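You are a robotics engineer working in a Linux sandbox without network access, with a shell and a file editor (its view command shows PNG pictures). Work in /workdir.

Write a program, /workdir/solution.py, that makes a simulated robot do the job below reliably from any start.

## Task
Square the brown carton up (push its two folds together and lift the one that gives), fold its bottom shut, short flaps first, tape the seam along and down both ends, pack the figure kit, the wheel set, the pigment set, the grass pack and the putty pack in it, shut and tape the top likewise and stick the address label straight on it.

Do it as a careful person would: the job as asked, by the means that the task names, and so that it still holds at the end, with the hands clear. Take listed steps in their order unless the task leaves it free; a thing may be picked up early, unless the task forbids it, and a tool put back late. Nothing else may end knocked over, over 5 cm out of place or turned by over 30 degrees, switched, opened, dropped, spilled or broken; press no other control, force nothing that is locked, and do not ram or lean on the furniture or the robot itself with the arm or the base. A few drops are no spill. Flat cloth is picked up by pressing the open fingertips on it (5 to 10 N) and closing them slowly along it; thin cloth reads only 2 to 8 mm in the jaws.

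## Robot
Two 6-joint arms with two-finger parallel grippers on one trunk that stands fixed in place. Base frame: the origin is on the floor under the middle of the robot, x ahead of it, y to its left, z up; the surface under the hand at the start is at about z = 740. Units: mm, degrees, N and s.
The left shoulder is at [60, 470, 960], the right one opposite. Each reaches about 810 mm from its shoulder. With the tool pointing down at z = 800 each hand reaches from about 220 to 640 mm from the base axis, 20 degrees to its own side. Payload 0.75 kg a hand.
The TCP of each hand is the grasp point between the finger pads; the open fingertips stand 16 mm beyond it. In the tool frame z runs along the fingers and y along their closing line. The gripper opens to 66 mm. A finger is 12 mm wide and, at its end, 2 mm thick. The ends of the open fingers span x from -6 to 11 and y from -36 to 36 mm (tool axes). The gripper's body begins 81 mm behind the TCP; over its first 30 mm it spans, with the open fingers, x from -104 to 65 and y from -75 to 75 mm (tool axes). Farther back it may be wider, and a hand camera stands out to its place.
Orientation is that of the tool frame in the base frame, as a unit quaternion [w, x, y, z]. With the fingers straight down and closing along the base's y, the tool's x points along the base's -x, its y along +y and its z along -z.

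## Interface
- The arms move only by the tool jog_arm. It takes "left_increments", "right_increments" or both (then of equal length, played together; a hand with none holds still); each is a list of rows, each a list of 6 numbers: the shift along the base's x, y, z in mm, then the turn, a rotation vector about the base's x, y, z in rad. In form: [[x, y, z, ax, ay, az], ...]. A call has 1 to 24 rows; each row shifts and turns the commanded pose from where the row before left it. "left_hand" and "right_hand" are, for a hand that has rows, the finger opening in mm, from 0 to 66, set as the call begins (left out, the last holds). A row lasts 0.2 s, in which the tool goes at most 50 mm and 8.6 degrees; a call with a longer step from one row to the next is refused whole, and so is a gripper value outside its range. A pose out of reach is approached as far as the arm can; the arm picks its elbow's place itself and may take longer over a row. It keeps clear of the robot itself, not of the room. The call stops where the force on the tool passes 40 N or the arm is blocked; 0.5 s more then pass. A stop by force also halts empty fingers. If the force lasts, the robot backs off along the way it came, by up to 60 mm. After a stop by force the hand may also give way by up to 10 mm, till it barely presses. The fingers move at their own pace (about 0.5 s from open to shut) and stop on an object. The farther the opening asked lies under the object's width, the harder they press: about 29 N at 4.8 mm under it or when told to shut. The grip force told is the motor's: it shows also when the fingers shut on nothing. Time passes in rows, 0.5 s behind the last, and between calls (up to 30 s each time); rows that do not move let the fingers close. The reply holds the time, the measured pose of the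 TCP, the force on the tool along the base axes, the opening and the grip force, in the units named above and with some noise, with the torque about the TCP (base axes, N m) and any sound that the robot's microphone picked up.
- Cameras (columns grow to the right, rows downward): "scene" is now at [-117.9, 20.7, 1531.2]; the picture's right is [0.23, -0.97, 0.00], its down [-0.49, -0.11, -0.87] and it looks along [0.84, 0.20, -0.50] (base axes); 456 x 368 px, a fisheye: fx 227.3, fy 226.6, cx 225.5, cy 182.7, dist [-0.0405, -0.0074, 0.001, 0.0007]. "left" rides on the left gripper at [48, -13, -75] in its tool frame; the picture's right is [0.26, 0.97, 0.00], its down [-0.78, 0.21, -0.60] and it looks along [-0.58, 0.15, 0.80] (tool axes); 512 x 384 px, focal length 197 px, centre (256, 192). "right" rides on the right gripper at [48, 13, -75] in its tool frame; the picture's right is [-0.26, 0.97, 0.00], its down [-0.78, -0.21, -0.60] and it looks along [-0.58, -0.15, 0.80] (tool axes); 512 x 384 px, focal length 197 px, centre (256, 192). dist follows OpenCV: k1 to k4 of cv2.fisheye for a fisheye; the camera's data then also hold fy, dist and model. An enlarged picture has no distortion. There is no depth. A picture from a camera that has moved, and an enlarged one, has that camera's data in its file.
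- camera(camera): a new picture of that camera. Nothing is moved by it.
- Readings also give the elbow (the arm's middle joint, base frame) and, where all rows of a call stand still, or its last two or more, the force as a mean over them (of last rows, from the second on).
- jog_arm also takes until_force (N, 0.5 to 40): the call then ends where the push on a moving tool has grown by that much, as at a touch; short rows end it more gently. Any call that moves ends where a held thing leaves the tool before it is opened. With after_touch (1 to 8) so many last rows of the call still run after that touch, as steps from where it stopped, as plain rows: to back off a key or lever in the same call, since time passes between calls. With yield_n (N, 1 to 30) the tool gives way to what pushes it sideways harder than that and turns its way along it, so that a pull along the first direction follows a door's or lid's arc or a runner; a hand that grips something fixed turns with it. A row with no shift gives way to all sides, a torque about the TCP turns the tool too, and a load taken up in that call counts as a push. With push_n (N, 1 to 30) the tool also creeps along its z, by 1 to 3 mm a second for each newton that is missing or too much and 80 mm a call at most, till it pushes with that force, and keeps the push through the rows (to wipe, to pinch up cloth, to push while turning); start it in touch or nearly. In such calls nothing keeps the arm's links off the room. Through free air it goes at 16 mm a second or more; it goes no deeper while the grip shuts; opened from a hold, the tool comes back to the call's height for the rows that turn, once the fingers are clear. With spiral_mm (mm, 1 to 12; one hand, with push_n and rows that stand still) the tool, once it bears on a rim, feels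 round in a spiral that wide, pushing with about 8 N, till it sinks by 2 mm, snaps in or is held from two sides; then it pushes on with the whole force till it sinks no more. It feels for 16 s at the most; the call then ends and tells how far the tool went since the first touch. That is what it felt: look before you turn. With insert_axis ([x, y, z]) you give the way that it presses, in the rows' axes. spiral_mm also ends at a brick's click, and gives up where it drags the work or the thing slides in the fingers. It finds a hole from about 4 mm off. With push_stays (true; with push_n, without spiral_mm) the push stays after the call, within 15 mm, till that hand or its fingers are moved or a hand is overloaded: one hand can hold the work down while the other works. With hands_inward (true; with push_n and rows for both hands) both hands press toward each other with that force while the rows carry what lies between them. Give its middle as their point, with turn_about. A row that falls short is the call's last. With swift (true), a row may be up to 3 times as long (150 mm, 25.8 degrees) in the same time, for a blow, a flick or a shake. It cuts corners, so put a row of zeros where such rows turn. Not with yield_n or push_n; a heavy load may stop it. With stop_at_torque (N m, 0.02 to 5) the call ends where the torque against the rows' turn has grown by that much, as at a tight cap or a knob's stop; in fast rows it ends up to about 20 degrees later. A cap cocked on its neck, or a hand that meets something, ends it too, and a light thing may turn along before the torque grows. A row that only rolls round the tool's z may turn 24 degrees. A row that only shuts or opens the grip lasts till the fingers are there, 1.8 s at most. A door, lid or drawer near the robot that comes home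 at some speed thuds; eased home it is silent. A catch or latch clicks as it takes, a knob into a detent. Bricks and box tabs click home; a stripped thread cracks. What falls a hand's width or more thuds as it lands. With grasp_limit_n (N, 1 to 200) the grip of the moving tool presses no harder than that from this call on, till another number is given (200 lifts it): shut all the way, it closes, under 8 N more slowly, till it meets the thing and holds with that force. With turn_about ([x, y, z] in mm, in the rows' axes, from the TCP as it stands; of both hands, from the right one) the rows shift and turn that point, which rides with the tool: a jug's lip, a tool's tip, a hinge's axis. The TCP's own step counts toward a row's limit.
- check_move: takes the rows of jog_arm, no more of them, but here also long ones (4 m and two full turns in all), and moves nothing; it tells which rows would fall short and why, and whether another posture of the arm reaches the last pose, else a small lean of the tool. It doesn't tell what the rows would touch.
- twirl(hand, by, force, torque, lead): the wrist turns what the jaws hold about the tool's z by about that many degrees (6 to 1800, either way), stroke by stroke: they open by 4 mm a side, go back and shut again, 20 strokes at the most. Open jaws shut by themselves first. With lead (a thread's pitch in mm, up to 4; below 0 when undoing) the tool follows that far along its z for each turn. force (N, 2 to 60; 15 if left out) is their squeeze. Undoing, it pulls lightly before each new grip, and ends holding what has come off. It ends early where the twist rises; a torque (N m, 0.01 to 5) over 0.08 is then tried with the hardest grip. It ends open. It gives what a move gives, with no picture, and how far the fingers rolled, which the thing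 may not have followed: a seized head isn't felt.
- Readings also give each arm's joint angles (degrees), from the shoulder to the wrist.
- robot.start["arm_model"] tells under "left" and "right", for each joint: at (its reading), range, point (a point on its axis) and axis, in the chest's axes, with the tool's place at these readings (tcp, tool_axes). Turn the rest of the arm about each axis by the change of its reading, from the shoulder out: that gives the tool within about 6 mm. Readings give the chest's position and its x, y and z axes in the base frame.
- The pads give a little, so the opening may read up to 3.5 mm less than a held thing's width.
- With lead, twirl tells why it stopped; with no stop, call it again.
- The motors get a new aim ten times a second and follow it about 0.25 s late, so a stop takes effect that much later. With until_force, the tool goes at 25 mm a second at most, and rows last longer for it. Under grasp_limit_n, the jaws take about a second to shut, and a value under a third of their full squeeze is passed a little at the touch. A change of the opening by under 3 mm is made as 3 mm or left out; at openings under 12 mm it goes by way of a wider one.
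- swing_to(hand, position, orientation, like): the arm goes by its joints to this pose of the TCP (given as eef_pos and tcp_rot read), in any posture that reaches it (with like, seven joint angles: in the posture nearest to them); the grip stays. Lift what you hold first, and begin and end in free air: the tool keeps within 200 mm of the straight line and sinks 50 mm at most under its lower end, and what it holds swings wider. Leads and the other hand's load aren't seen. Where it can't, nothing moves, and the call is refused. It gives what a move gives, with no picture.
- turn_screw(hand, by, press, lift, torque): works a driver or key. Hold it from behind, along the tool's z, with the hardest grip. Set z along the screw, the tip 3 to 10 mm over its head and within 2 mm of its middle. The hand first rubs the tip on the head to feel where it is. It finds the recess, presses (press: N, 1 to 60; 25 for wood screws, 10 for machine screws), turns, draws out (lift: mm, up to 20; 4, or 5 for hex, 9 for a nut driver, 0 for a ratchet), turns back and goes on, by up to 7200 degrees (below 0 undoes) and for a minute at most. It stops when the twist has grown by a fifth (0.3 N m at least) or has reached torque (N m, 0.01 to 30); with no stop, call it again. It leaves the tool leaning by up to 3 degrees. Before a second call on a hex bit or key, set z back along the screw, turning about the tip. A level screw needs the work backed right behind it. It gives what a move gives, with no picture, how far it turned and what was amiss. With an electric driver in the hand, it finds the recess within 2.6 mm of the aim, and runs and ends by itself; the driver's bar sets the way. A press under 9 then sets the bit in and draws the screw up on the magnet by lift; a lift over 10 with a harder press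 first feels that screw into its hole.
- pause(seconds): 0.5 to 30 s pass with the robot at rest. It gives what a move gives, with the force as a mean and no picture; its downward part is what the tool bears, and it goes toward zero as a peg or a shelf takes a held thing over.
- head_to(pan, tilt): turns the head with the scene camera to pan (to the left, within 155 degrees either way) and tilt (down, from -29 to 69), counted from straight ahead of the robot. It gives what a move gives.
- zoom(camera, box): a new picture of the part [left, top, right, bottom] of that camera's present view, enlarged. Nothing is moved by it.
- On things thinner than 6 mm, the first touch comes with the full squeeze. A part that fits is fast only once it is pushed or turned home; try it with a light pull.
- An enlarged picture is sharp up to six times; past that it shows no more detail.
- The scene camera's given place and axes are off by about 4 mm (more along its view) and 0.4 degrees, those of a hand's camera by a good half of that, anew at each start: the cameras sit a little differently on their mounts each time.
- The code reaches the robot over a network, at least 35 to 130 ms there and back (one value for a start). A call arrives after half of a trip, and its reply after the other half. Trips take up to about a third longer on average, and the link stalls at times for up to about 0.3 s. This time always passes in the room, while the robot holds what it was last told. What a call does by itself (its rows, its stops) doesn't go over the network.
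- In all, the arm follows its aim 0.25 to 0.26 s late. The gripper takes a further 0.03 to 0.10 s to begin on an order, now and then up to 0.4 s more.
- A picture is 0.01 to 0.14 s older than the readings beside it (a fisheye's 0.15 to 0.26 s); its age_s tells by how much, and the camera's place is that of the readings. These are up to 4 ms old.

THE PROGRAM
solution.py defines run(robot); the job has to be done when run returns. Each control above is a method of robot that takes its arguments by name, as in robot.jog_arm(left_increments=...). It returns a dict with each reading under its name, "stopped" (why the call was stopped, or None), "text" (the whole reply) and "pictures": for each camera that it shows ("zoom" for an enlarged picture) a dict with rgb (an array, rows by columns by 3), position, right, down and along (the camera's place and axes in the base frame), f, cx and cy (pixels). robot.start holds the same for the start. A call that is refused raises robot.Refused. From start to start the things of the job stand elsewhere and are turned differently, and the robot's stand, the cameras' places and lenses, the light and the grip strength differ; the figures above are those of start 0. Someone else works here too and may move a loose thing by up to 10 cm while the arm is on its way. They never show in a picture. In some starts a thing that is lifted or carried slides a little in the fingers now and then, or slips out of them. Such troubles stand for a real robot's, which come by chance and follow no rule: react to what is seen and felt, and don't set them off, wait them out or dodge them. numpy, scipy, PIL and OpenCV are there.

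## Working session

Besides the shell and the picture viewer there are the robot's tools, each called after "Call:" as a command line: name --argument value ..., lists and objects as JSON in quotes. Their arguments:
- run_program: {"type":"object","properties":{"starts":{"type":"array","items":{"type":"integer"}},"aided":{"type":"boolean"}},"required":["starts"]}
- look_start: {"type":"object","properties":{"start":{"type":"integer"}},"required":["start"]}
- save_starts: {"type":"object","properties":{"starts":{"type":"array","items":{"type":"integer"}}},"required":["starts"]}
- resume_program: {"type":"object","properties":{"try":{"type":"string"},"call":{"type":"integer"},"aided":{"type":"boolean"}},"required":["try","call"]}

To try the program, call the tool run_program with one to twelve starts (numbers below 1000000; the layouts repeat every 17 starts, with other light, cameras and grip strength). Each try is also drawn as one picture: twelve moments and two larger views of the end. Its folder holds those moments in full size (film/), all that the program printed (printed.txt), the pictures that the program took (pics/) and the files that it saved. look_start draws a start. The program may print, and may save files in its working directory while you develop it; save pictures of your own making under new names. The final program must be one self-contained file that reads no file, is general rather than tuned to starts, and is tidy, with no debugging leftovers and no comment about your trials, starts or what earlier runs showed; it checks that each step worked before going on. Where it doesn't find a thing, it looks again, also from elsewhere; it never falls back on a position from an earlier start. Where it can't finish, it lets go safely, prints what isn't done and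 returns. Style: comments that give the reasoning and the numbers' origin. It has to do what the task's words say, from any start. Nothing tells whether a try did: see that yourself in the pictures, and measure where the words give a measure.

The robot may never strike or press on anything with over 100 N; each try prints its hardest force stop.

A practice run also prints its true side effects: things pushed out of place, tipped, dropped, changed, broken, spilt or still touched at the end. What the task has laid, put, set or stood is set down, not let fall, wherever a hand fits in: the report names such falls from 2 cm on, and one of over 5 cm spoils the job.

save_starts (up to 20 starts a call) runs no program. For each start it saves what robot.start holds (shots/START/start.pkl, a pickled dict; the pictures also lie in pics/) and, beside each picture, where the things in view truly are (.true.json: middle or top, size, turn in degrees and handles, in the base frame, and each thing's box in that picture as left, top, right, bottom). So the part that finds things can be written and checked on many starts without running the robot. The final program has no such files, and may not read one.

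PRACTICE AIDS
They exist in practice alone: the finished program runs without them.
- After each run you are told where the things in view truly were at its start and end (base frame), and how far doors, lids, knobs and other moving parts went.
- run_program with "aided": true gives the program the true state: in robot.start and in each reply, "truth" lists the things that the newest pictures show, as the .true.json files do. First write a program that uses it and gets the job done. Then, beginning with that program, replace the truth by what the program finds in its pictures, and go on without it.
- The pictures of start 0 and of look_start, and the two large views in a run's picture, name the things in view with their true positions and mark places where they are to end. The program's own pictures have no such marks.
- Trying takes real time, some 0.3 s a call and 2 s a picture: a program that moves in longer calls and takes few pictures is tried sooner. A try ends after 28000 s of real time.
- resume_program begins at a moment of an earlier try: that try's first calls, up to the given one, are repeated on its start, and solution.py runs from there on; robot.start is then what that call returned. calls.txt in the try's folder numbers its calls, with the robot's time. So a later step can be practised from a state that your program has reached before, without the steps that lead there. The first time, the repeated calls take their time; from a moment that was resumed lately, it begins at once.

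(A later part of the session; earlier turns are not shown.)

```bash
cd /workdir; ls; wc -l src/*; cat e1.py; cat mk.py; cat stubs.py; cat G
```

```text
G
L
M
S
boxset.py
cal.py
cal2.py
cal3.py
cal4.py
calx.py
col.py
dev.py
e0.py
e1.py
e2.py
e3.py
env.py
gunfit.py
lib0.py
lib1.py
mk.py
mos.py
pics
pk.py
pv.py
runs
shots
solution.py
src
src_old1
src_old2
start0
stubs.py
t.py
v
vw.py
  137 src/10_geom.py
  242 src/20_arm.py
  220 src/30_eye.py
  140 src/35_shapes.py
   89 src/48_see_packs.py
  108 src/50_packs.py
   59 src/58_see_carton.py
  298 src/60_carton.py
   45 src/65_packing.py
   49 src/68_see_gun.py
  131 src/70_tape.py
  103 src/80_label.py
   57 src/90_run.py
 1678 total
def run(robot):
    DEV.verbose=False
    drive(robot,plan())
#!/usr/bin/env python3
"""mk.py exp.py [run ckname]: build solution.py from src + dev harness + experiment, with an embedded checkpoint"""
import sys,base64,glob,pickle,zlib
src='\n\n'.join(open(f).read() for f in sorted(glob.glob('src/*.py')))+'\n'+open('dev.py').read()+open('stubs.py').read()
st='STATE=None\n'
if len(sys.argv)>2:
    f=glob.glob(f'runs/{sys.argv[2]}*/ck_{sys.argv[3]}.pkl')[0]
    b=open(f,'rb').read(); print(f,'call',pickle.loads(b)['n'])
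    st=f'import base64,zlib\nSTATE=pickle.loads(zlib.decompress(base64.b64decode({base64.b64encode(zlib.compress(b))!r})))\n'
open('solution.py','w').write(src+st+open(sys.argv[1]).read())
compile(open('solution.py').read(),'solution.py','exec')
import os,tempfile,traceback
if os.environ.get('DRY'):
    g={'__name__':'dry'}; exec(compile(open('solution.py').read(),'solution.py','exec'),g)
    os.chdir(tempfile.mkdtemp())
    try:
        f=g['Fake'](g['_unplain'](g['STATE']['b']) if g['STATE'] else None); g['run'](f); print('dry ok',f.worst,round(f.t))
    except Exception as e: print('DRY FAIL',repr(e)[:300],[f.lineno-(src+st).count('\n') for f in traceback.extract_tb(e.__traceback__) if f.name=='run'])
# ======== debugging hooks ========
def _t(name):
    t=DEV.T.get(name); return t if t and t.get('n',DEV.n)>=DEV.n-3 else None
def DBG(*a): P('  ',*a)
def truebox(T):
    t=T['brown carton']; yaw=wrap(t['yaw']+90,180); c=vec(*t['centre'])
    w=[T[n] for n in T if n.startswith('brown carton ') and n.split()[2] in('left','right','back','inside') and T[n].get('n')==t.get('n')]
    d=rz(t['yaw']+90)@vec(76.7,0,0); ref=np.array((w[0].get('centre') or w[0]['top']))
    return min((c+d,c-d),key=lambda p:np.linalg.norm((p-ref)[:2])),yaw
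def flaps():
    n=DEV.T['brown carton'].get('n')
    return ' '.join(''.join(w[0] if w!='bottom' else 'B' for w in k.split()[2:] if w!='flap')+f"={t['now']:.1f}" for k,t in sorted(DEV.T.items()) if 'now' in t and t.get('n')==n and abs(t['now'])>.9 and k[13:] not in('back wall','right wall'))
def DBGF(name,score,pose,state):
    e=''
    try:
        if name=='carton' and _t('brown carton'):
            t=_t('brown carton'); p,yaw=truebox(DEV.T) if pose.p[2]>800 else (vec(*t['centre']),t['yaw']+90)
            e=f"err {(pose.p-p)[:2]} {wrap(yaw_of(pose)-yaw,180):.1f} {flaps()}"
        elif name=='tape gun' and _t('red tape gun'):
            t=_t('red tape gun'); e=f"err {pose.p-t['centre']} {wrap(yaw_of(pose)-t['yaw'],180):.1f} tilt {t['tilt']}"
        elif 'label' in name and _t('address label'):
            t=_t('address label'); e=f"err {pose.p-t['centre']} {wrap(yaw_of(pose)-t['yaw']-90,180):.1f}"
    except Exception as x: e=repr(x)
    P('   see',name,'%.2f'%score,state,pose.p.round(),round(yaw_of(pose),1),e)
def DBGK(best):
    o=[]
    for n,(s,p) in best.items():
        t=_t(n); o.append(f"{n[:3]} {s:.2f}"+('' if p is None else ('' if p.size==PACKS[n] else f' {p.size}')+(f" {(p.p-t['centre'])[:2].round()}{wrap(yaw_of(p)-t['yaw'],180):.0f}"+(f" tilt{t['tilt']}" if t['tilt'] else '') if t else f' {p.p[:2].round()}')))
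    P('   packs','; '.join(o))
def DBGH(body,best,numbers):
    e=''; t=_t('red tape gun')
    if t:
        a=body.arm['right']; c=A(*t['centre']); d=unit(c-A(*t['handles'][0])); z=unit(np.cross(d,a.pose.R[:,1]))
        e=a.pose@in_hand(*numbers)@ROLLER-Pose(c,np.column_stack([d,np.cross(z,d),z])@rz(-10.6))@vec(143,-45.5,0)
    P('   held %.2f'%best,numbers,e)
def DBGA(tag,frame,body,look=False):
    P('  ',tag,*[x for h,a in body.arm.items() if a.goal.p[2]<1100 for x in(h[0].upper(),frame.inv()@(a.pose@a.contact),'e',a.held_back()[:3],'F',a.force.round())])
    if look and DEV.T: allq(body)
def DBGP(body,hand,name,want):
    if DEV.T and DEV.deep:
        look(body,want.p,76); t=DEV.T[name]
        P('  set',name,want.inv()@t['centre']+PACKS[name][2]/2*Z,round(wrap(t['yaw']-yaw_of(want),180)),t['tilt'],body.arm[hand].width,body.arm[hand].held_back()[:3])
def DBGT(body,step,trouble):
    import traceback
    P('TROUBLE',step.__name__,trouble,[f'{f.name}:{f.lineno}' for f in traceback.extract_tb(trouble.__traceback__)][1:]); ck(body,f'trouble{DEV.n}')
DEV.deep=False
def drive(robot,steps):
    """runs the steps, with a checkpoint behind each"""
    b=begin(robot)
    if STATE is None or 'eye' not in STATE: eye=Eye(b)
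    else: eye=_unplain(STATE['eye']); eye.body=b
    DEV.eye=eye; DEV.scene=eye.lens
    for s in steps:
        name=getattr(s,'__name__','x')
        try: s(b,eye)
        except Trouble as e:
            DBGT(b,s,e); P('GAVE UP'); return
        ck(b,name)
    P('ALL DONE')
def plan(first=0,last=99):
    def mk(i,s):
        f=lambda b,eye: see_through(b,eye,*s[1:]); f.__name__=f's{i:02d}_{s[2].__name__}'; return f
    return [mk(i,s) for i,s in enumerate(PLAN) if first<=i<=last]
def rest(b,eye): b.rest()
#!/bin/bash
# G run [pattern]: logs of a run (all starts), flap angles near zero left out
for d in /workdir/runs/$1_start*; do echo "== ${d##*/}"; grep -E "${2:-.}" $d/log.txt | sed -E 's/ [bflr][Bt]=-?0\.[0-9]//g; s/np\.float64//g; s/  +/ /g; s/\[ /[/g' | tail -${N:-60} | cut -c1-${W:-220}; done
```

```bash
cd /workdir; cat src/10_geom.py src/20_arm.py
```

```text
import itertools
from contextlib import suppress
from functools import cached_property

import cv2
import numpy as np
from scipy import ndimage
from scipy.optimize import least_squares
from scipy.spatial.transform import Rotation

X, Y, Z = np.eye(3)
HANDS = ("left", "right")
TABLE = 740.0


class Trouble(Exception):
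    """A step can't be finished; the message tells which."""


# ---------------------------------------------------------------- geometry

def vec(*v):
    return np.array(v, float)


def unit(v):
    return np.asarray(v, float) / np.linalg.norm(v)


def sind(a):
    return np.sin(np.radians(a))


def cosd(a):
    return np.cos(np.radians(a))


def wrap(a, period=360.0):
    return (a + period / 2) % period - period / 2


def heading(v):
    return np.degrees(np.arctan2(v[1], v[0]))


def rx(a):
    c, s = cosd(a), sind(a)
    return np.array([[1, 0, 0], [0, c, -s], [0, s, c]])


def ry(a):
    c, s = cosd(a), sind(a)
    return np.array([[c, 0, s], [0, 1, 0], [-s, 0, c]])


def rz(a):
    c, s = cosd(a), sind(a)
    return np.array([[c, -s, 0], [s, c, 0], [0, 0, 1]])


def turn(rotvec):
    """The rotation matrix of a rotation vector in degrees."""
    return cv2.Rodrigues(np.radians(np.asarray(rotvec, float)))[0]


def turn_of(R):
    return np.degrees(Rotation.from_matrix(R).as_rotvec())


def axes(z, x=None, y=None):
    """The frame with this z whose x (or y) lies nearest to the one given."""
    z = unit(z)
    x = np.cross(y, z) if x is None else np.asarray(x, float)
    x = unit(x - z * (x @ z))
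    return np.column_stack([x, np.cross(z, x), z])


class Pose:
    """A rigid frame: origin p and axes R. `a @ b` chains frames or maps points.

    As a way point of a tool it also tells with what force (N) the fingertips push there.
    """

    def __init__(self, p=(0, 0, 0), R=np.eye(3), force=(0, 0, 0)):
        self.p, self.R, self.force = np.array(p, float), np.array(R, float), np.array(force, float)

    def __matmul__(self, other):
        if isinstance(other, Pose):
            return Pose(self.p + self.R @ other.p, self.R @ other.R)
        return np.asarray(other, float) @ self.R.T + self.p

    def __add__(self, shift):
        return Pose(self.p + shift, self.R, self.force)

    def __sub__(self, shift):
        return self + -shift

    def pushing(self, force):
        return Pose(self.p, self.R, force)

    def inv(self):
        return Pose(-self.R.T @ self.p, self.R.T)

    def toward(self, other, t):
        return self.nudged(t * self.step_to(other)).pushing(self.force + t * (other.force - self.force))

    def nudged(self, step):
        """Shifted by step[:3] (mm) and turned by step[3:] (degrees), both in the outer axes."""
        return Pose(self.p + step[:3], turn(step[3:]) @ self.R)

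    def step_to(self, other):
        return np.r_[other.p - self.p, turn_of(other.R @ self.R.T)]


def flat_pose(x, y, z, yaw=0.0):
    return Pose((x, y, z), rz(yaw))


def yaw_of(pose):
    return heading(pose.R[:, 0])


def agree(a, b, mm, degrees):
    step = a.step_to(b)
    return np.linalg.norm(step[:3]) <= mm and np.linalg.norm(step[3:]) <= degrees


def lattice(*ranges, n=3):
    """Points that fill a box, n to a side."""
    return np.stack(np.meshgrid(*[np.linspace(a, b, n) for a, b in ranges], indexing="ij"), -1).reshape(-1, len(ranges))


def gap(points, frame, low, high):
    """How near the points come to the box between the corners `low` and `high` of this frame; below zero inside."""
    points = frame.inv() @ points
    beyond = np.maximum(low - points, points - high)
    return (np.linalg.norm(np.maximum(beyond, 0), axis=1) + np.minimum(beyond.max(1), 0)).min()
# ---------------------------------------------------------------- the arms

# Link lengths, the upper arm's bend and the joint ranges follow from robot.start["arm_model"].
UPPER_ARM, FOREARM, WRIST, BEND = 305.9, 300.0, 200.0, 11.3
Q_MIN, Q_MAX = vec(-175, -104, 2, -175, -105, -175), vec(175, 70, 178, 175, 126, 175)
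MIRROR = {"left": -1, "right": 1}
TOOL_AT_ZERO = np.column_stack([-Z, Y, X])
# By so many degrees a soft joint trails its command (friction) and sags per 300 mm of lever.
FRICTION = vec(0.20, 0.52, 0.45, 0.23, 0.25, 0.18)
SAG = vec(0, 0.58, 0.45, 1.05, 0.3, 0)
STIFFNESS = vec(1200, 6700, 5700, 1600, 3500, 300)      # N mm a degree
DOWN = axes(-Z, y=Y)
TIP = vec(3.2, 0, 15.3)                                 # midway between the fingers' ends, in the tool's frame
HAND_MIDDLE = vec(0, 0, -66)
REST = {hand: Pose((290, -380 * m, 1150), DOWN) for hand, m in MIRROR.items()}      # all the table is then in view
PLATE = Pose(), (-999, -999, 0), (176 + 16, 999, 833 + 16)      # the trunk's; the robot keeps its hands 25 mm off it
# The hand's plate and its two cameras in the tool's frame, as the pictures show them.
HAND_BODY = np.vstack([lattice((-18, 18), (-72, 72), (-95, -68), n=5), lattice((40, 60), (-23, 23), (-87, -67)),
                       lattice((-105, -55), (-22, 22), (-130, -85))])


def finger(width, side, length):
    """The corners of a finger's last `length` mm in the tool's frame; the slopes are those in the pictures."""
    return np.array([(x, side * (width / 2 + y), 15.3 - d) for d in (0, length)
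                     for x in (-1.8 - 0.344 * d, 8.2 + 0.194 * d) for y in (0.087 * d, 1.5 + 0.404 * d)])


def place(point, R, part=TIP, force=(0, 0, 0)):
    """The tool's pose that brings `part`, a point in its own frame, to this point."""
    return Pose(np.asarray(point, float) - R @ part, R, force)


def shoulder(hand):
    return vec(60, -470 * MIRROR[hand], 960)


def links(hand, q):
    """Elbow, wrist, the tool's pose and the six joints' axes at the joint angles q."""
    m = MIRROR[hand]
    base = rz(m * q[0])
    elbow = shoulder(hand) + UPPER_ARM * base @ vec(sind(q[1] + BEND), 0, cosd(q[1] + BEND))
    fore = base @ ry(q[1] + q[2] - 90) @ rx(m * q[3])
    wrist = elbow + FOREARM * fore[:, 0]
    R = fore @ ry(q[4]) @ rx(m * q[5]) @ TOOL_AT_ZERO
    spin = np.array([m * Z, base[:, 1], base[:, 1], m * fore[:, 0], fore[:, 1], m * R[:, 2]])
    return elbow, wrist, Pose(wrist + WRIST * R[:, 2], R), spin


def forward(hand, q):
    return links(hand, q)[2]


def torques(hand, q, force, part):
    """The joints' torques (N mm) that make `part`, a point in the tool's frame, push with this force."""
    elbow, wrist, tool, spin = links(hand, q)
    pivots = np.array([shoulder(hand)] * 2 + [elbow] + [wrist] * 3)
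    return np.cross(spin, tool @ part - pivots) @ force


def inverse(hand, pose, near=None):
    """Joint angles for a tool pose: of the wrist's two postures the one nearer to `near`."""
    m = MIRROR[hand]
    d = pose.p - WRIST * pose.R[:, 2] - shoulder(hand)
    reach = np.linalg.norm(d)
    if not 100 < reach < UPPER_ARM + FOREARM - 2:
        return None
    rise = np.degrees(np.arcsin(d[2] / reach))
    lift, drop = (np.degrees(np.arccos((a * a + reach * reach - b * b) / (2 * a * reach)))
                  for a, b in ((UPPER_ARM, FOREARM), (FOREARM, UPPER_ARM)))
    lean, pitch = 90 - rise - lift - BEND, drop - rise
    M = (rz(heading(d)) @ ry(pitch)).T @ pose.R @ TOOL_AT_ZERO.T
    bend = np.degrees(np.arccos(np.clip(M[0, 0], -1, 1)))
    roll, spin = heading([-M[2, 0], M[1, 0]]), heading([M[0, 2], M[0, 1]])
    both = [vec(m * heading(d), lean, pitch + 90 - lean, m * wrap(roll + k), s * bend, m * wrap(spin + k))
            for k, s in ((0, 1), (180, -1))]
    return both[0] if near is None else min(both, key=lambda q: np.abs(q - near).sum())


def slack(q):
    """Degrees to the nearest joint limit; below zero the pose is out of reach."""
    return -90.0 if q is None else min((q - Q_MIN).min(), (Q_MAX - q).min())


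def at_ease(hand, pose):
    """Whether the arm gets there with its elbow bent and its wrist off the straight, where it would whirl."""
    q = inverse(hand, pose)
    return slack(q) > 5 and q[2] > 36 and q[4] > 15


def eased(hand, pose):
    """The pose, slanted about its fingertips as far as is needed to keep the elbow bent."""
    tip = pose @ TIP
    axis = unit(np.cross(pose.R[:, 2], tip - shoulder(hand)))
    slanted = (place(tip, turn(a * axis) @ pose.R, force=pose.force) for a in range(0, 60, 2))
    return next((p for p in slanted if np.linalg.norm(p @ (-WRIST * Z) - shoulder(hand)) < 592), pose)


class Arm:
    """Turns wanted tool poses into commands that lead the soft joints by their lag."""

    def __init__(self, hand, reading):
        self.hand = hand
        self.offset = np.zeros(6)   # true joint angles less the ones read
        self.trim = np.zeros(6)     # what is left of the lag, learnt in free air
        self.put_down = None        # how to get rid of what is in the fingers, should a step fail
        self.unload()
        self.read(reading)
        self.restart()

    def unload(self):
        self.contact = TIP          # the point that pushes, in the tool's frame
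        self.load = 0 * Z, TIP      # the force that holds up what is carried, and where its middle is

    def restart(self):
        """At the start and after a stop the robot's command is the one that holds the tool where it is."""
        self.drag = np.zeros(6)     # the way each joint last moved, -1 to 1
        self.q_goal = self.q
        self.sent = self.command(self.pose)
        self.drag[:] = 0

    def read(self, reading):
        self.q = np.array(reading[self.hand + "_joint angles"], float)[[0, 1, 3, 4, 5, 6]] + self.offset
        self.pose = forward(self.hand, self.q)
        self.force = np.array(reading[self.hand + "_wrist_force"], float)
        self.width = reading[self.hand + "_opening"]

    def recalibrate(self, change):
        self.offset, self.q, self.q_goal = self.offset + change, self.q + change, self.q_goal + change
        self.pose, self.goal = forward(self.hand, self.q), forward(self.hand, self.q_goal)

    def command(self, goal):
        q = inverse(self.hand, goal, self.q_goal)
        if slack(q) < 1.5:
            raise Trouble(f"the {self.hand} hand can't reach {np.round(goal.p)}")
        self.drag = np.clip(self.drag + (q - self.q_goal) / 0.15, -1, 1)
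        self.goal, self.q_goal = goal, q
        led = q - self.offset + FRICTION * self.drag + SAG * torques(self.hand, q, Z, HAND_MIDDLE) / 300
        led += (torques(self.hand, q, goal.force, self.contact) + torques(self.hand, q, *self.load)) / STIFFNESS
        return forward(self.hand, led).nudged(self.trim)

    def held_back(self):
        """The step by which the tool is off its goal: in free air about nothing."""
        return self.goal.step_to(self.pose)

    def arc_to(self, goal, steps=10):
        """Way points that turn the joints evenly, which keeps the wrist off its limits, and that never dip."""
        q = inverse(self.hand, goal)
        if slack(q) < 1.5:
            raise Trouble(f"the {self.hand} hand can't reach {np.round(goal.p)}")
        way = []
        for t in np.linspace(0, 1, steps + 1)[1:]:
            pose = forward(self.hand, self.q_goal + t * (q - self.q_goal))
            way.append(pose + max(0, self.goal.toward(goal, t).p[2] - pose.p[2]) * Z)
        return way


class Body:
    """The robot's two arms, moved singly or together along way points."""

    def __init__(self, robot):
        self.robot, self.still = robot, True
        self.arm = {hand: Arm(hand, robot.start) for hand in HANDS}

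    def call(self, tool, **args):
        try:
            reply = getattr(self.robot, tool)(**args)
        except self.robot.Refused as refusal:
            for arm in self.arm.values():
                arm.restart()
            raise Trouble(f"the robot refused to {tool}: {refusal}")
        self.still = tool not in ("jog_arm", "head_to")
        if "left_eef_pos" in reply:
            for arm in self.arm.values():
                arm.read(reply)
        return reply

    def move(self, left=None, right=None, speed=30, spin=6, free=False, grip=None, **options):
        """Follows the way points at `speed` mm and `spin` degrees a row.

        With `free` nothing is touched at the end, so what lag is left there corrects later moves.
        """
        ways = {h: w if isinstance(w, list) else [w] for h, w in zip(HANDS, (left, right)) if w is not None}
        poses = {h: [] for h in ways}
        for i in range(max(map(len, ways.values()))):
            legs = {h: (poses[h][-1] if i else self.arm[h].goal, w[min(i, len(w) - 1)]) for h, w in ways.items()}
            steps = [a.step_to(b) for a, b in legs.values()]
            n = max(max(np.linalg.norm(s[:3]) / speed, np.linalg.norm(s[3:]) / spin, 0.5) for s in steps)
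            n = int(np.ceil(max(n, *(np.linalg.norm(b.force - a.force) / 3 for a, b in legs.values())) - 1e-6))
            for h, (a, b) in legs.items():
                poses[h] += [a.toward(b, k / n) for k in range(1, n + 1)]
        for first in range(0, len(poses[h]), 24):
            args = {h + "_hand": o for h, o in (grip or {}).items()}
            for h in ways:
                arm, rows = self.arm[h], []
                for goal in poses[h][first:first + 24]:
                    step = arm.sent.step_to(arm.command(goal))
                    step[:3] *= min(1, 49.5 / (np.linalg.norm(step[:3]) + 1e-9))
                    step[3:] *= min(1, 8.5 / (np.linalg.norm(step[3:]) + 1e-9))
                    arm.sent = arm.sent.nudged(step)
                    rows.append([*step[:3], *np.radians(step[3:])])
                args[h + "_increments"] = rows
            reply = self.call("jog_arm", **args, **options)
            if reply["stopped"] or "out of reach" in reply["text"]:
                for h in ways:
                    self.arm[h].restart()
                raise Trouble(f"an arm was stopped ({reply['stopped'] or 'out of reach'})")
        if free:
            for h in ways:
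                self.arm[h].trim -= 0.5 * self.arm[h].held_back()

    def follow(self, stages, **options):
        """Moves through stages, each of which gives every moving hand its way point."""
        self.move(**{hand: [stage[hand] for stage in stages] for hand in stages[0]}, **options)

    def lag(self):
        """How many millimetres the hand that is held back most is off its goal."""
        return max(np.linalg.norm(arm.held_back()[:3]) for arm in self.arm.values())

    def wait(self, seconds):
        self.call("pause", seconds=seconds)

    def swing(self, left=None, right=None, **options):
        """A long move through free air."""
        ways = [goal and self.arm[h].arc_to(eased(h, goal)) for h, goal in zip(HANDS, (left, right))]
        self.move(*ways, speed=40, spin=7, free=True, **options)

    def rest(self, hands=HANDS):
        self.swing(**{hand: REST[hand] for hand in hands})

    def leave(self, hands=HANDS, rise=120):
        """Straight up from the work, then to rest."""
        self.follow([{hand: eased(hand, self.arm[hand].goal.pushing(0 * Z) + t * rise * Z) for hand in hands}
                     for t in (0.25, 0.5, 0.75, 1)])
        self.rest(hands)

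    def grip(self, hand, opening, rows=3, **options):
        self.call("jog_arm", **{hand + "_increments": [[0] * 6] * rows, hand + "_hand": opening}, **options)
        return self.arm[hand].width

    def release(self, hand, opening):
        self.arm[hand].put_down = None
        self.grip(hand, opening, grasp_limit_n=200)
```

```bash
cd /workdir; cat src/30_eye.py src/35_shapes.py
```

```text
# ---------------------------------------------------------------- the scene camera

HEAD = {"pan": 0, "tilt": 58}       # the fisheye then covers all the work, so the head never moves again
# Joint angles that put the open fingertips before the bare table in varied postures, 80 mm or more above it.
SHOW_FINGERS = [(43, 11, 98, 12, 70, 68), (28, 12, 114, 9, 52, 81), (-1, -30, 144, 24, 63, 57),
                (26, -29, 136, 0, 69, 85), (23, -18, 152, 14, 40, 89), (17, 30, 101, 49, 65, 72),
                (35, 6, 125, 79, 44, 54), (-12, -5, 146, 47, 53, -15)]
# How far each arm's joint readings (degrees) and the camera's mount (mm, degrees) are commonly off.
USUAL_ERROR = vec(*[1, 0.25, 0.25, 1.5, 2, 2] * 2, 3, 3, 5, 0.4, 0.4, 0.4)


# Tints as View.colour gives them, measured on the things themselves, lit and in shade. Table and carton are "brown".
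TINTS = [("brown", 0.03, -0.02), ("grey", -0.17, 0.32), ("green", -0.42, 0), ("green", -0.16, -0.22), ("blue", -0.42, 0.6),
         ("orange", 0.36, -0.43), ("orange", 0.48, -0.75), ("yellow", 0.02, -0.45), ("yellow", 0.08, -0.8), ("red", 0.7, 0.1)]


def camera_frame(picture):
    return Pose(picture["position"], np.column_stack([picture[k] for k in ("right", "down", "along")]))


class View:
    """A picture with its pinhole camera. Colours are taken relative to `table`, which takes out the colour cast."""

    def __init__(self, picture, camera, table=None, masked=True):
        self.rgb, self.f, self.centre = picture["rgb"], float(picture["f"]), vec(picture["cx"], picture["cy"])
        self.camera, self.table, self.masked = camera, table, masked
        self.ridges = {}

    def pixels(self, points):
        d = self.camera.inv() @ points
        return self.centre + self.f * d[..., :2] / d[..., 2:]

    def at_height(self, pixels, z):
        d = (np.asarray(pixels, float) - self.centre) / self.f
        d = np.concatenate([d, np.ones_like(d[..., :1])], -1) @ self.camera.R.T
        return self.camera.p + d * (z - self.camera.p[2]) / d[..., 2:]

    def scale(self, point):
        """Pixels a millimetre at this point."""
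        return self.f / (self.camera.inv() @ point)[2]

    def read(self, points, image):
        """The image's values where these points show; the border stands in for what lies outside."""
        u, v = np.rint(self.pixels(points)).astype(int).T
        return image[v.clip(0, self.rgb.shape[0] - 1), u.clip(0, self.rgb.shape[1] - 1)]

    @cached_property
    def colour(self):
        """The logarithms of red over green, of blue over green, and of green."""
        red, green, blue = cv2.split(np.log((cv2.GaussianBlur(self.rgb.astype(np.float32), (0, 0), 0.9) + 3)
                                            / np.float32(self.table + 3)))
        return np.dstack([red - green, blue - green, green])

    @cached_property
    def nearest_tint(self):
        return np.argmin([((self.colour[..., :2] - np.float32(tint[1:])) ** 2).sum(2) for tint in TINTS], 0)

    def tinted(self, name):
        return np.array([tint[0] == name for tint in TINTS])[self.nearest_tint]

    @cached_property
    def white(self):
        return self.tinted("grey") & (self.colour[..., 2] > -0.15)

    @cached_property
    def blind(self):
        """The picture's border and, unless a dark thing is sought, the robot's own dark grey parts."""
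        robot = np.uint8(self.tinted("grey") & (self.colour[..., 2] < -0.4) & self.masked)
        blind = cv2.dilate(cv2.morphologyEx(robot, cv2.MORPH_OPEN, np.ones((5, 5))), np.ones((7, 7))) > 0
        blind[[0, -1]] = blind[:, [0, -1]] = True
        return blind

    @cached_property
    def edges(self):
        """For each of twelve directions, how clearly a step or a thin line runs that way, from 0 to 1."""
        image = np.log(self.rgb.astype(np.float32) + 50)
        energy = np.array([sum((cv2.filter2D(image, -1, kernel) ** 2).sum(2) for kernel in edge_filters(angle))
                           for angle in range(0, 180, 15)])
        grain = np.median(energy[:, ::3, ::3][:, ~self.blind[::3, ::3]])
        return energy / (energy + 20 * grain + 0.5 * energy.mean(0))

    def support(self, points, directions, slack, shifts=np.zeros((1, 3))):
        """How well the picture bears out these edge points, if they may be off by `slack` pixels: a mean for each shift.

        Only what stands out from its surroundings counts, so print and shading give nothing.
        """
        if slack not in self.ridges:
            blur = lambda width: np.array([cv2.GaussianBlur(layer, (0, 0), width) for layer in self.edges])
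            self.ridges[slack] = np.concatenate((blur(slack) - blur(3 + 2 * slack)) * ~self.blind)
        height, width = self.blind.shape
        layer = np.rint(heading((self.pixels(points + directions) - self.pixels(points)).T) / 15) % 12
        x, y, z = np.float32(self.camera.inv() @ points).T[:, None] + np.float32(shifts @ self.camera.R).T[..., None]
        u, v = (np.clip(self.f * d / z + float(c), 0, n - 1) for d, c, n in zip((x, y), self.centre, (width, height)))
        return cv2.remap(self.ridges[slack], u, v + np.float32(layer * height), cv2.INTER_LINEAR).mean(1)


def edge_filters(angle):
    """A filter for steps and one for lines that run at this angle; they are long, to get faint ones out of the grain."""
    v, u = np.mgrid[-10:11, -10:11]
    along, across = (u * cosd(angle) + v * sind(angle)) / 3.5, (v * cosd(angle) - u * sind(angle)) / 1.8
    window = np.exp(-(across ** 2 + along ** 2) / 2)
    pair = np.sin(1.5 * across) * window, np.cos(1.5 * across) * window
    return [np.float32(kernel - window * kernel.sum() / window.sum()) for kernel in pair]


def find_fingertip(view, tool, width, side, reach):
    """Matches a dark finger's outline within `reach` mm of its expected place; gives the tip's pixel and a score."""
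    corners = view.pixels(tool @ finger(width, side, 24))
    end, scale = corners[:4].mean(0), view.scale(tool.p)
    grey = np.log(cv2.GaussianBlur(view.rgb.max(2).astype(np.float32), (0, 0), 0.7) + 8)
    dark = np.percentile(grey, 3)
    grey = np.clip(grey, dark + 0.45, dark + 1.1)       # all backgrounds look alike, and all parts of the hand
    r, (u, v) = int(30 * scale), np.round(end).astype(int)
    outline = (view.pixels(tool @ finger(width, side, 40)) - (u, v) + r + 0.5) * 8 - 0.5
    shape = cv2.fillConvexPoly(np.zeros((16 * r + 8,) * 2, np.uint8),
                               cv2.convexHull(np.round(outline).astype(np.int32)), 255)
    shape = cv2.resize(shape, (2 * r + 1,) * 2, interpolation=cv2.INTER_AREA) / np.float32(255)
    near = np.hypot(*np.mgrid[-r:r + 1, -r:r + 1]) < 0.8 * np.linalg.norm(corners[4:].mean(0) - end)
    kernel = (cv2.GaussianBlur(shape, (0, 0), 1.5 * scale) - shape) * near
    kernel /= np.where(kernel > 0, kernel[kernel > 0].sum(), -kernel[kernel < 0].sum())
    score = cv2.filter2D(grey, -1, kernel)
    rows, columns = np.indices(score.shape)
    window = np.hypot(columns - u, rows - v)[1:-1, 1:-1] < reach * scale
    j, i = np.add(np.unravel_index(np.argmax(score[1:-1, 1:-1] * window), window.shape), 1)
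    return end + (i - u + peak(*score[j, i - 1:i + 2]), j - v + peak(*score[j - 1:j + 2, i])), score[j, i]


def peak(before, at, after):
    """Where between three samples their parabola has its top."""
    return np.clip(0.5 * (before - after) / (before - 2 * at + after - 1e-9), -1, 1)


class Eye:
    def __init__(self, body):
        self.body, self.mount, self.table = body, Pose(), None
        self.feeder = self.gun_home = None      # where these were seen; both are needed again later
        body.call("head_to", **HEAD)
        self.lens = dict(body.call("camera", camera="scene")["pictures"]["scene"], rgb=None)

    def picture(self, point, span):
        """An enlarged picture, about `span` mm wide at the point in its middle."""
        if not self.body.still:     # a picture is up to 0.26 s old, and the arms come to rest as late
            self.body.wait(0.5)
        lens = self.lens
        d = camera_frame(lens).inv() @ point
        angle = np.arctan2(np.hypot(*d[:2]), d[2])
        angle *= 1 + sum(k * angle ** (2 * n) for n, k in enumerate(lens["dist"], 1))
        middle = vec(lens["cx"], lens["cy"]) + vec(lens["f"], lens["fy"]) * angle * unit(d[:2])
        size = int(span * lens["f"] / np.linalg.norm(d))
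        u, v = map(int, np.clip(middle - size / 2, 0, vec(456, 368) - size))
        return self.body.call("zoom", camera="scene", box=[u, v, u + size, v + size])["pictures"]["zoom"]

    def view(self, point, span, masked=True):
        picture = self.picture(point, span)
        return View(picture, camera_frame(picture) @ self.mount, self.table, masked)

    def hand_view(self, hand, masked=True):
        """From a hand's camera, whose place is told by the joint readings and so has their errors."""
        self.body.wait(0.5)
        picture, arm = self.body.call("camera", camera=hand)["pictures"][hand], self.body.arm[hand]
        camera = arm.pose @ forward(hand, arm.q - arm.offset).inv() @ camera_frame(picture)
        return View(picture, camera, np.median(picture["rgb"][::4, ::4], (0, 1)), masked)

    def views(self, point, span, masked=True):
        """Looks at a place for as long as more is asked for: twice from the head, then from above with each free hand."""
        yield self.view(point, span, masked)
        yield self.view(point, 1.4 * span, masked)
        for hand in HANDS[::1 if point[1] > 0 else -1]:
            line = (point - shoulder(hand)) * (1, 1, 0)
            if self.body.arm[hand].put_down is None and np.linalg.norm(line) < 760:
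                spot = shoulder(hand) + unit(line) * np.clip(np.linalg.norm(line) - 150, 280, 460) + 100 * Z
                self.body.swing(**{hand: Pose(spot, rz(heading(line)) @ ry(12) @ DOWN)}, grip={hand: 66})
                view = self.hand_view(hand, masked)
                self.body.rest([hand])
                yield view

    def calibrate(self):
        """Finds what the joint readings and the camera's mount are off by, from the fingertips in the pictures.

        Both errors stay the same through a start; with them known, hands and camera agree within a millimetre.
        """
        shots = []
        for q in SHOW_FINGERS:
            self.body.swing(*[forward(hand, q) for hand in HANDS], grip=dict.fromkeys(HANDS, 66))
            for hand, arm in self.body.arm.items():
                picture = self.picture(arm.pose.p, 200)
                shots.append((hand, arm.q, arm.width, picture))

        def model(errors, hand, q, picture):
            offsets = errors[:12].reshape(2, 6)[HANDS.index(hand)]
            return View(picture, camera_frame(picture) @ Pose().nudged(errors[12:])), forward(hand, q + offsets)

        def misses(errors):
            rest = [errors / USUAL_ERROR / 2]
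            for (hand, q, width, picture), side, pixel in tips:
                view, tool = model(errors, hand, q, picture)
                rest.append((view.pixels(tool @ finger(width, side, 0))[:4].mean(0) - pixel) / view.scale(tool.p))
            return np.concatenate(rest)

        errors = np.zeros(18)
        for reach in (28, 8, 4):
            tips = []
            for shot in shots:
                hand, q, width, picture = shot
                for side in (1, -1):
                    pixel, score = find_fingertip(*model(errors, hand, q, picture), width, side, reach)
                    if score > 0.4:     # a whole tip before the table scores 0.45 to 0.6
                        tips.append((shot, side, pixel))
            errors = least_squares(misses, errors, loss="soft_l1").x
        DBG('cal', len(tips), np.abs(misses(errors)[18:]).mean(), errors)
        if len(tips) < 18 or np.abs(misses(errors)[18:]).mean() > 1.0:
            raise Trouble("the fingertips can't be made out in the pictures")
        self.mount = Pose().nudged(errors[12:])
        for arm, offsets in zip(self.body.arm.values(), errors[:12].reshape(2, 6)):
            arm.recalibrate(offsets)
        self.body.rest()
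        bare = lattice((250, 520), (300, 500), (TABLE, TABLE), n=12)
        view = self.view(bare.mean(0), 500)
        self.table = np.median(view.read(bare, view.rgb), 0)
        return True
# ---------------------------------------------------------------- matching shapes to pictures

class Prism:
    """A convex outline, anticlockwise in the frame's x and y, that reaches from `low` to `high` along its z."""

    def __init__(self, frame, outline, low, high):
        outline = np.asarray(outline, float)
        flanks = (np.roll(outline, -1, 0) - outline)[:, ::-1] * (1, -1)
        flanks /= np.linalg.norm(flanks, axis=1, keepdims=True)
        self.rims = [frame @ np.c_[outline, [z] * len(outline)] for z in (low, high)]
        self.normals = np.vstack([np.c_[flanks, [0] * len(outline)], -Z, Z]) @ frame.R.T
        self.offsets = np.r_[(flanks * outline).sum(1), -low, high] + self.normals @ frame.p

    def edges(self, eye):
        """Both ends of each edge that faces the eye. Of a round flank only the two outermost lines count."""
        facing = self.normals @ eye > self.offsets
        flanks, before = facing[:-2], np.roll(facing[:-2], 1)
        upright = flanks | before if len(flanks) < 12 else flanks != before
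        return np.concatenate([np.stack(self.rims, 1)[upright]] + [
            np.stack([rim, np.roll(rim, -1, 0)], 1)[flanks | end] for rim, end in zip(self.rims, facing[-2:])])

    def hides(self, points, eye):
        rate = (eye - points) @ self.normals.T
        crossing = (self.offsets - 0.3 - points @ self.normals.T) / (rate + 1e-9)
        return np.where(rate < 0, crossing, 0).max(1) < np.where(rate > 0, crossing, 1).min(1)


def block(frame, x, y, z):
    return Prism(frame, [(x[0], y[0]), (x[1], y[0]), (x[1], y[1]), (x[0], y[1])], *z)


def drum(centre, radius, z):
    return Prism(Pose((*centre, 0)), [(radius * cosd(a), radius * sind(a)) for a in range(0, 360, 15)], *z)


def sketch(view, pose, parts, spacing, among=None):
    """Points on the parts' edges that the camera can see past `among`, and the edges' directions."""
    eye = pose.inv() @ view.camera.p
    ends = np.concatenate([part.edges(eye) for part in parts])
    lengths = np.linalg.norm(ends[:, 1] - ends[:, 0], axis=1)
    directions = (ends[:, 1] - ends[:, 0]) / lengths[:, None]
    way = np.arange(spacing / 2, lengths.sum(), spacing)
    n = np.searchsorted(lengths.cumsum(), way)
    points = ends[n, 1] - directions[n] * (lengths.cumsum()[n] - way)[:, None]
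    seen = ~np.any([part.hides(points, eye) for part in among or parts], 0)
    return points[seen], directions[n][seen]


def slide_to_fit(view, parts, pose, reach, turn_by):
    """Shifts and turns a thing over the table, in ever finer steps, to where its edges are borne out best.

    Gives a score, up to 1, and the pose.
    """
    slack, step = next(level for level in ((4, 7), (2.5, 4), (1.5, 2), (0.7, 0.7)) if 3 * level[1] <= reach)
    size = max(np.ptp(np.concatenate([part.rims[0] for part in parts]), axis=0)) / 2
    fine = np.degrees(step / size)
    shifts = lattice((-reach, reach), (-reach, reach), n=2 * int(np.ceil(reach / step)) + 1) @ np.eye(3)[:2]
    tries = []
    for n, angle in enumerate(np.linspace(-turn_by, turn_by, 2 * int(np.ceil(turn_by / fine)) + 1)):
        turned = Pose(pose.p, rz(angle) @ pose.R)
        if n == 0 or step > 3 and n % 4 == 0:
            points, directions = sketch(view, turned, parts, size * (0.03 + step / 150))
        scores = view.support(turned @ points, directions @ turned.R.T, slack, shifts)
        tries += [(scores[i], turned + shifts[i]) for i in np.argsort(scores)[-8:]]
    if step < 1:
        return max(tries, key=first)
    best = []       # the coarsest steps can mislead, so four different places are followed up
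    for _, pose in sorted(tries, key=first, reverse=True):
        if len(best) < (4 if step > 5 else 1) and not any(agree(pose, other, 15, 4 * fine) for other in best):
            best.append(pose)
    return max((slide_to_fit(view, parts, pose, 1.75 * step, 1.5 * fine) for pose in best), key=first)


class Sighting(Pose):
    """Where a thing was seen, and in which of its possible states."""

    def __init__(self, pose, name, state, parts, masked):
        super().__init__(pose.p, pose.R)
        self.name, self.state, self.parts, self.masked = name, state, parts, masked


def find(eye, name, shapes, near, reach, turn_by, span=480, masked=True):
    """Looks for a thing within `reach` mm and `turn_by` degrees of `near`, a pose on the floor under it.

    For each state that it may be in, `shapes` gives its frame over that pose and its parts in that frame.
    """
    def best(view, near, reach, turn_by):
        score, pose, state = max(((*slide_to_fit(view, parts, near @ frame, reach, turn_by), state)
                                  for state, (frame, parts) in shapes.items()), key=first)
        return score, pose, state, pose @ shapes[state][0].inv()

    for view in eye.views(near.p + max(frame.p[2] for frame, _ in shapes.values()) * Z, span, masked):
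        score, pose, state, under = best(view, near, reach, turn_by)
        if len(shapes) > 1:
            score, pose, state, _ = best(view, under, 12, 4)
        DBGF(name, score, pose, state)
        if score > 0.09:        # a thing in plain view scores 0.12 to 0.3
            return Sighting(pose, name, state, shapes[state][1], masked)
    raise Trouble(f"the {name} isn't to be seen")


def confirm(eye, seen, span=480):
    """Others work here too, so a thing is looked at again when the hands have come up to it."""
    view = eye.view(seen.p, span, seen.masked)
    (here, pose), (elsewhere, _) = (slide_to_fit(view, seen.parts, seen, *bounds) for bounds in ((12, 6), (110, 30)))
    DBG('confirm', seen.name, '%.2f %.2f' % (here, elsewhere), seen.step_to(pose)[[0, 1, 5]])
    if elsewhere > 1.3 * here or not agree(pose, seen, 7, 4):
        raise Trouble(f"the {seen.name} has been moved")


def first(pair):
    return pair[0]


def climb(score, start, steps, rounds=4):
    """Changes one number at a time while the score grows, by steps that are halved each round. Gives score and numbers."""
    best = score(start), np.asarray(start, float)
    for scale in 0.5 ** np.arange(rounds):
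        for _ in range(12):
            before = best[0]
            for step in np.diag(steps) * scale:
                best = max([best] + [(score(tried), tried) for tried in (best[1] + step, best[1] - step)], key=first)
            if best[0] <= before:
                break
    return best


class Evidence:
    """A picture that is above zero where a thing seems to be, and below zero where it seems not to be."""

    def __init__(self, view, image):
        self.view, self.sums = view, np.cumsum(np.pad(image, 1), axis=1, dtype=float)

    def within(self, corners):
        """The sum inside the outline of these corners, by Green's theorem, and the outline's area."""
        hull = cv2.convexHull(np.float32(self.view.pixels(corners)))[:, 0]
        sides = np.roll(hull, -1, 0) - hull
        rim = hull + sides * np.linspace(0.02, 0.98, 25)[:, None, None]
        sums = ndimage.map_coordinates(self.sums, [rim[..., 1] + 1, rim[..., 0] + 0.5], order=1, mode="nearest")
        return sums.mean(0) @ sides[:, 1], cv2.contourArea(hull)
```

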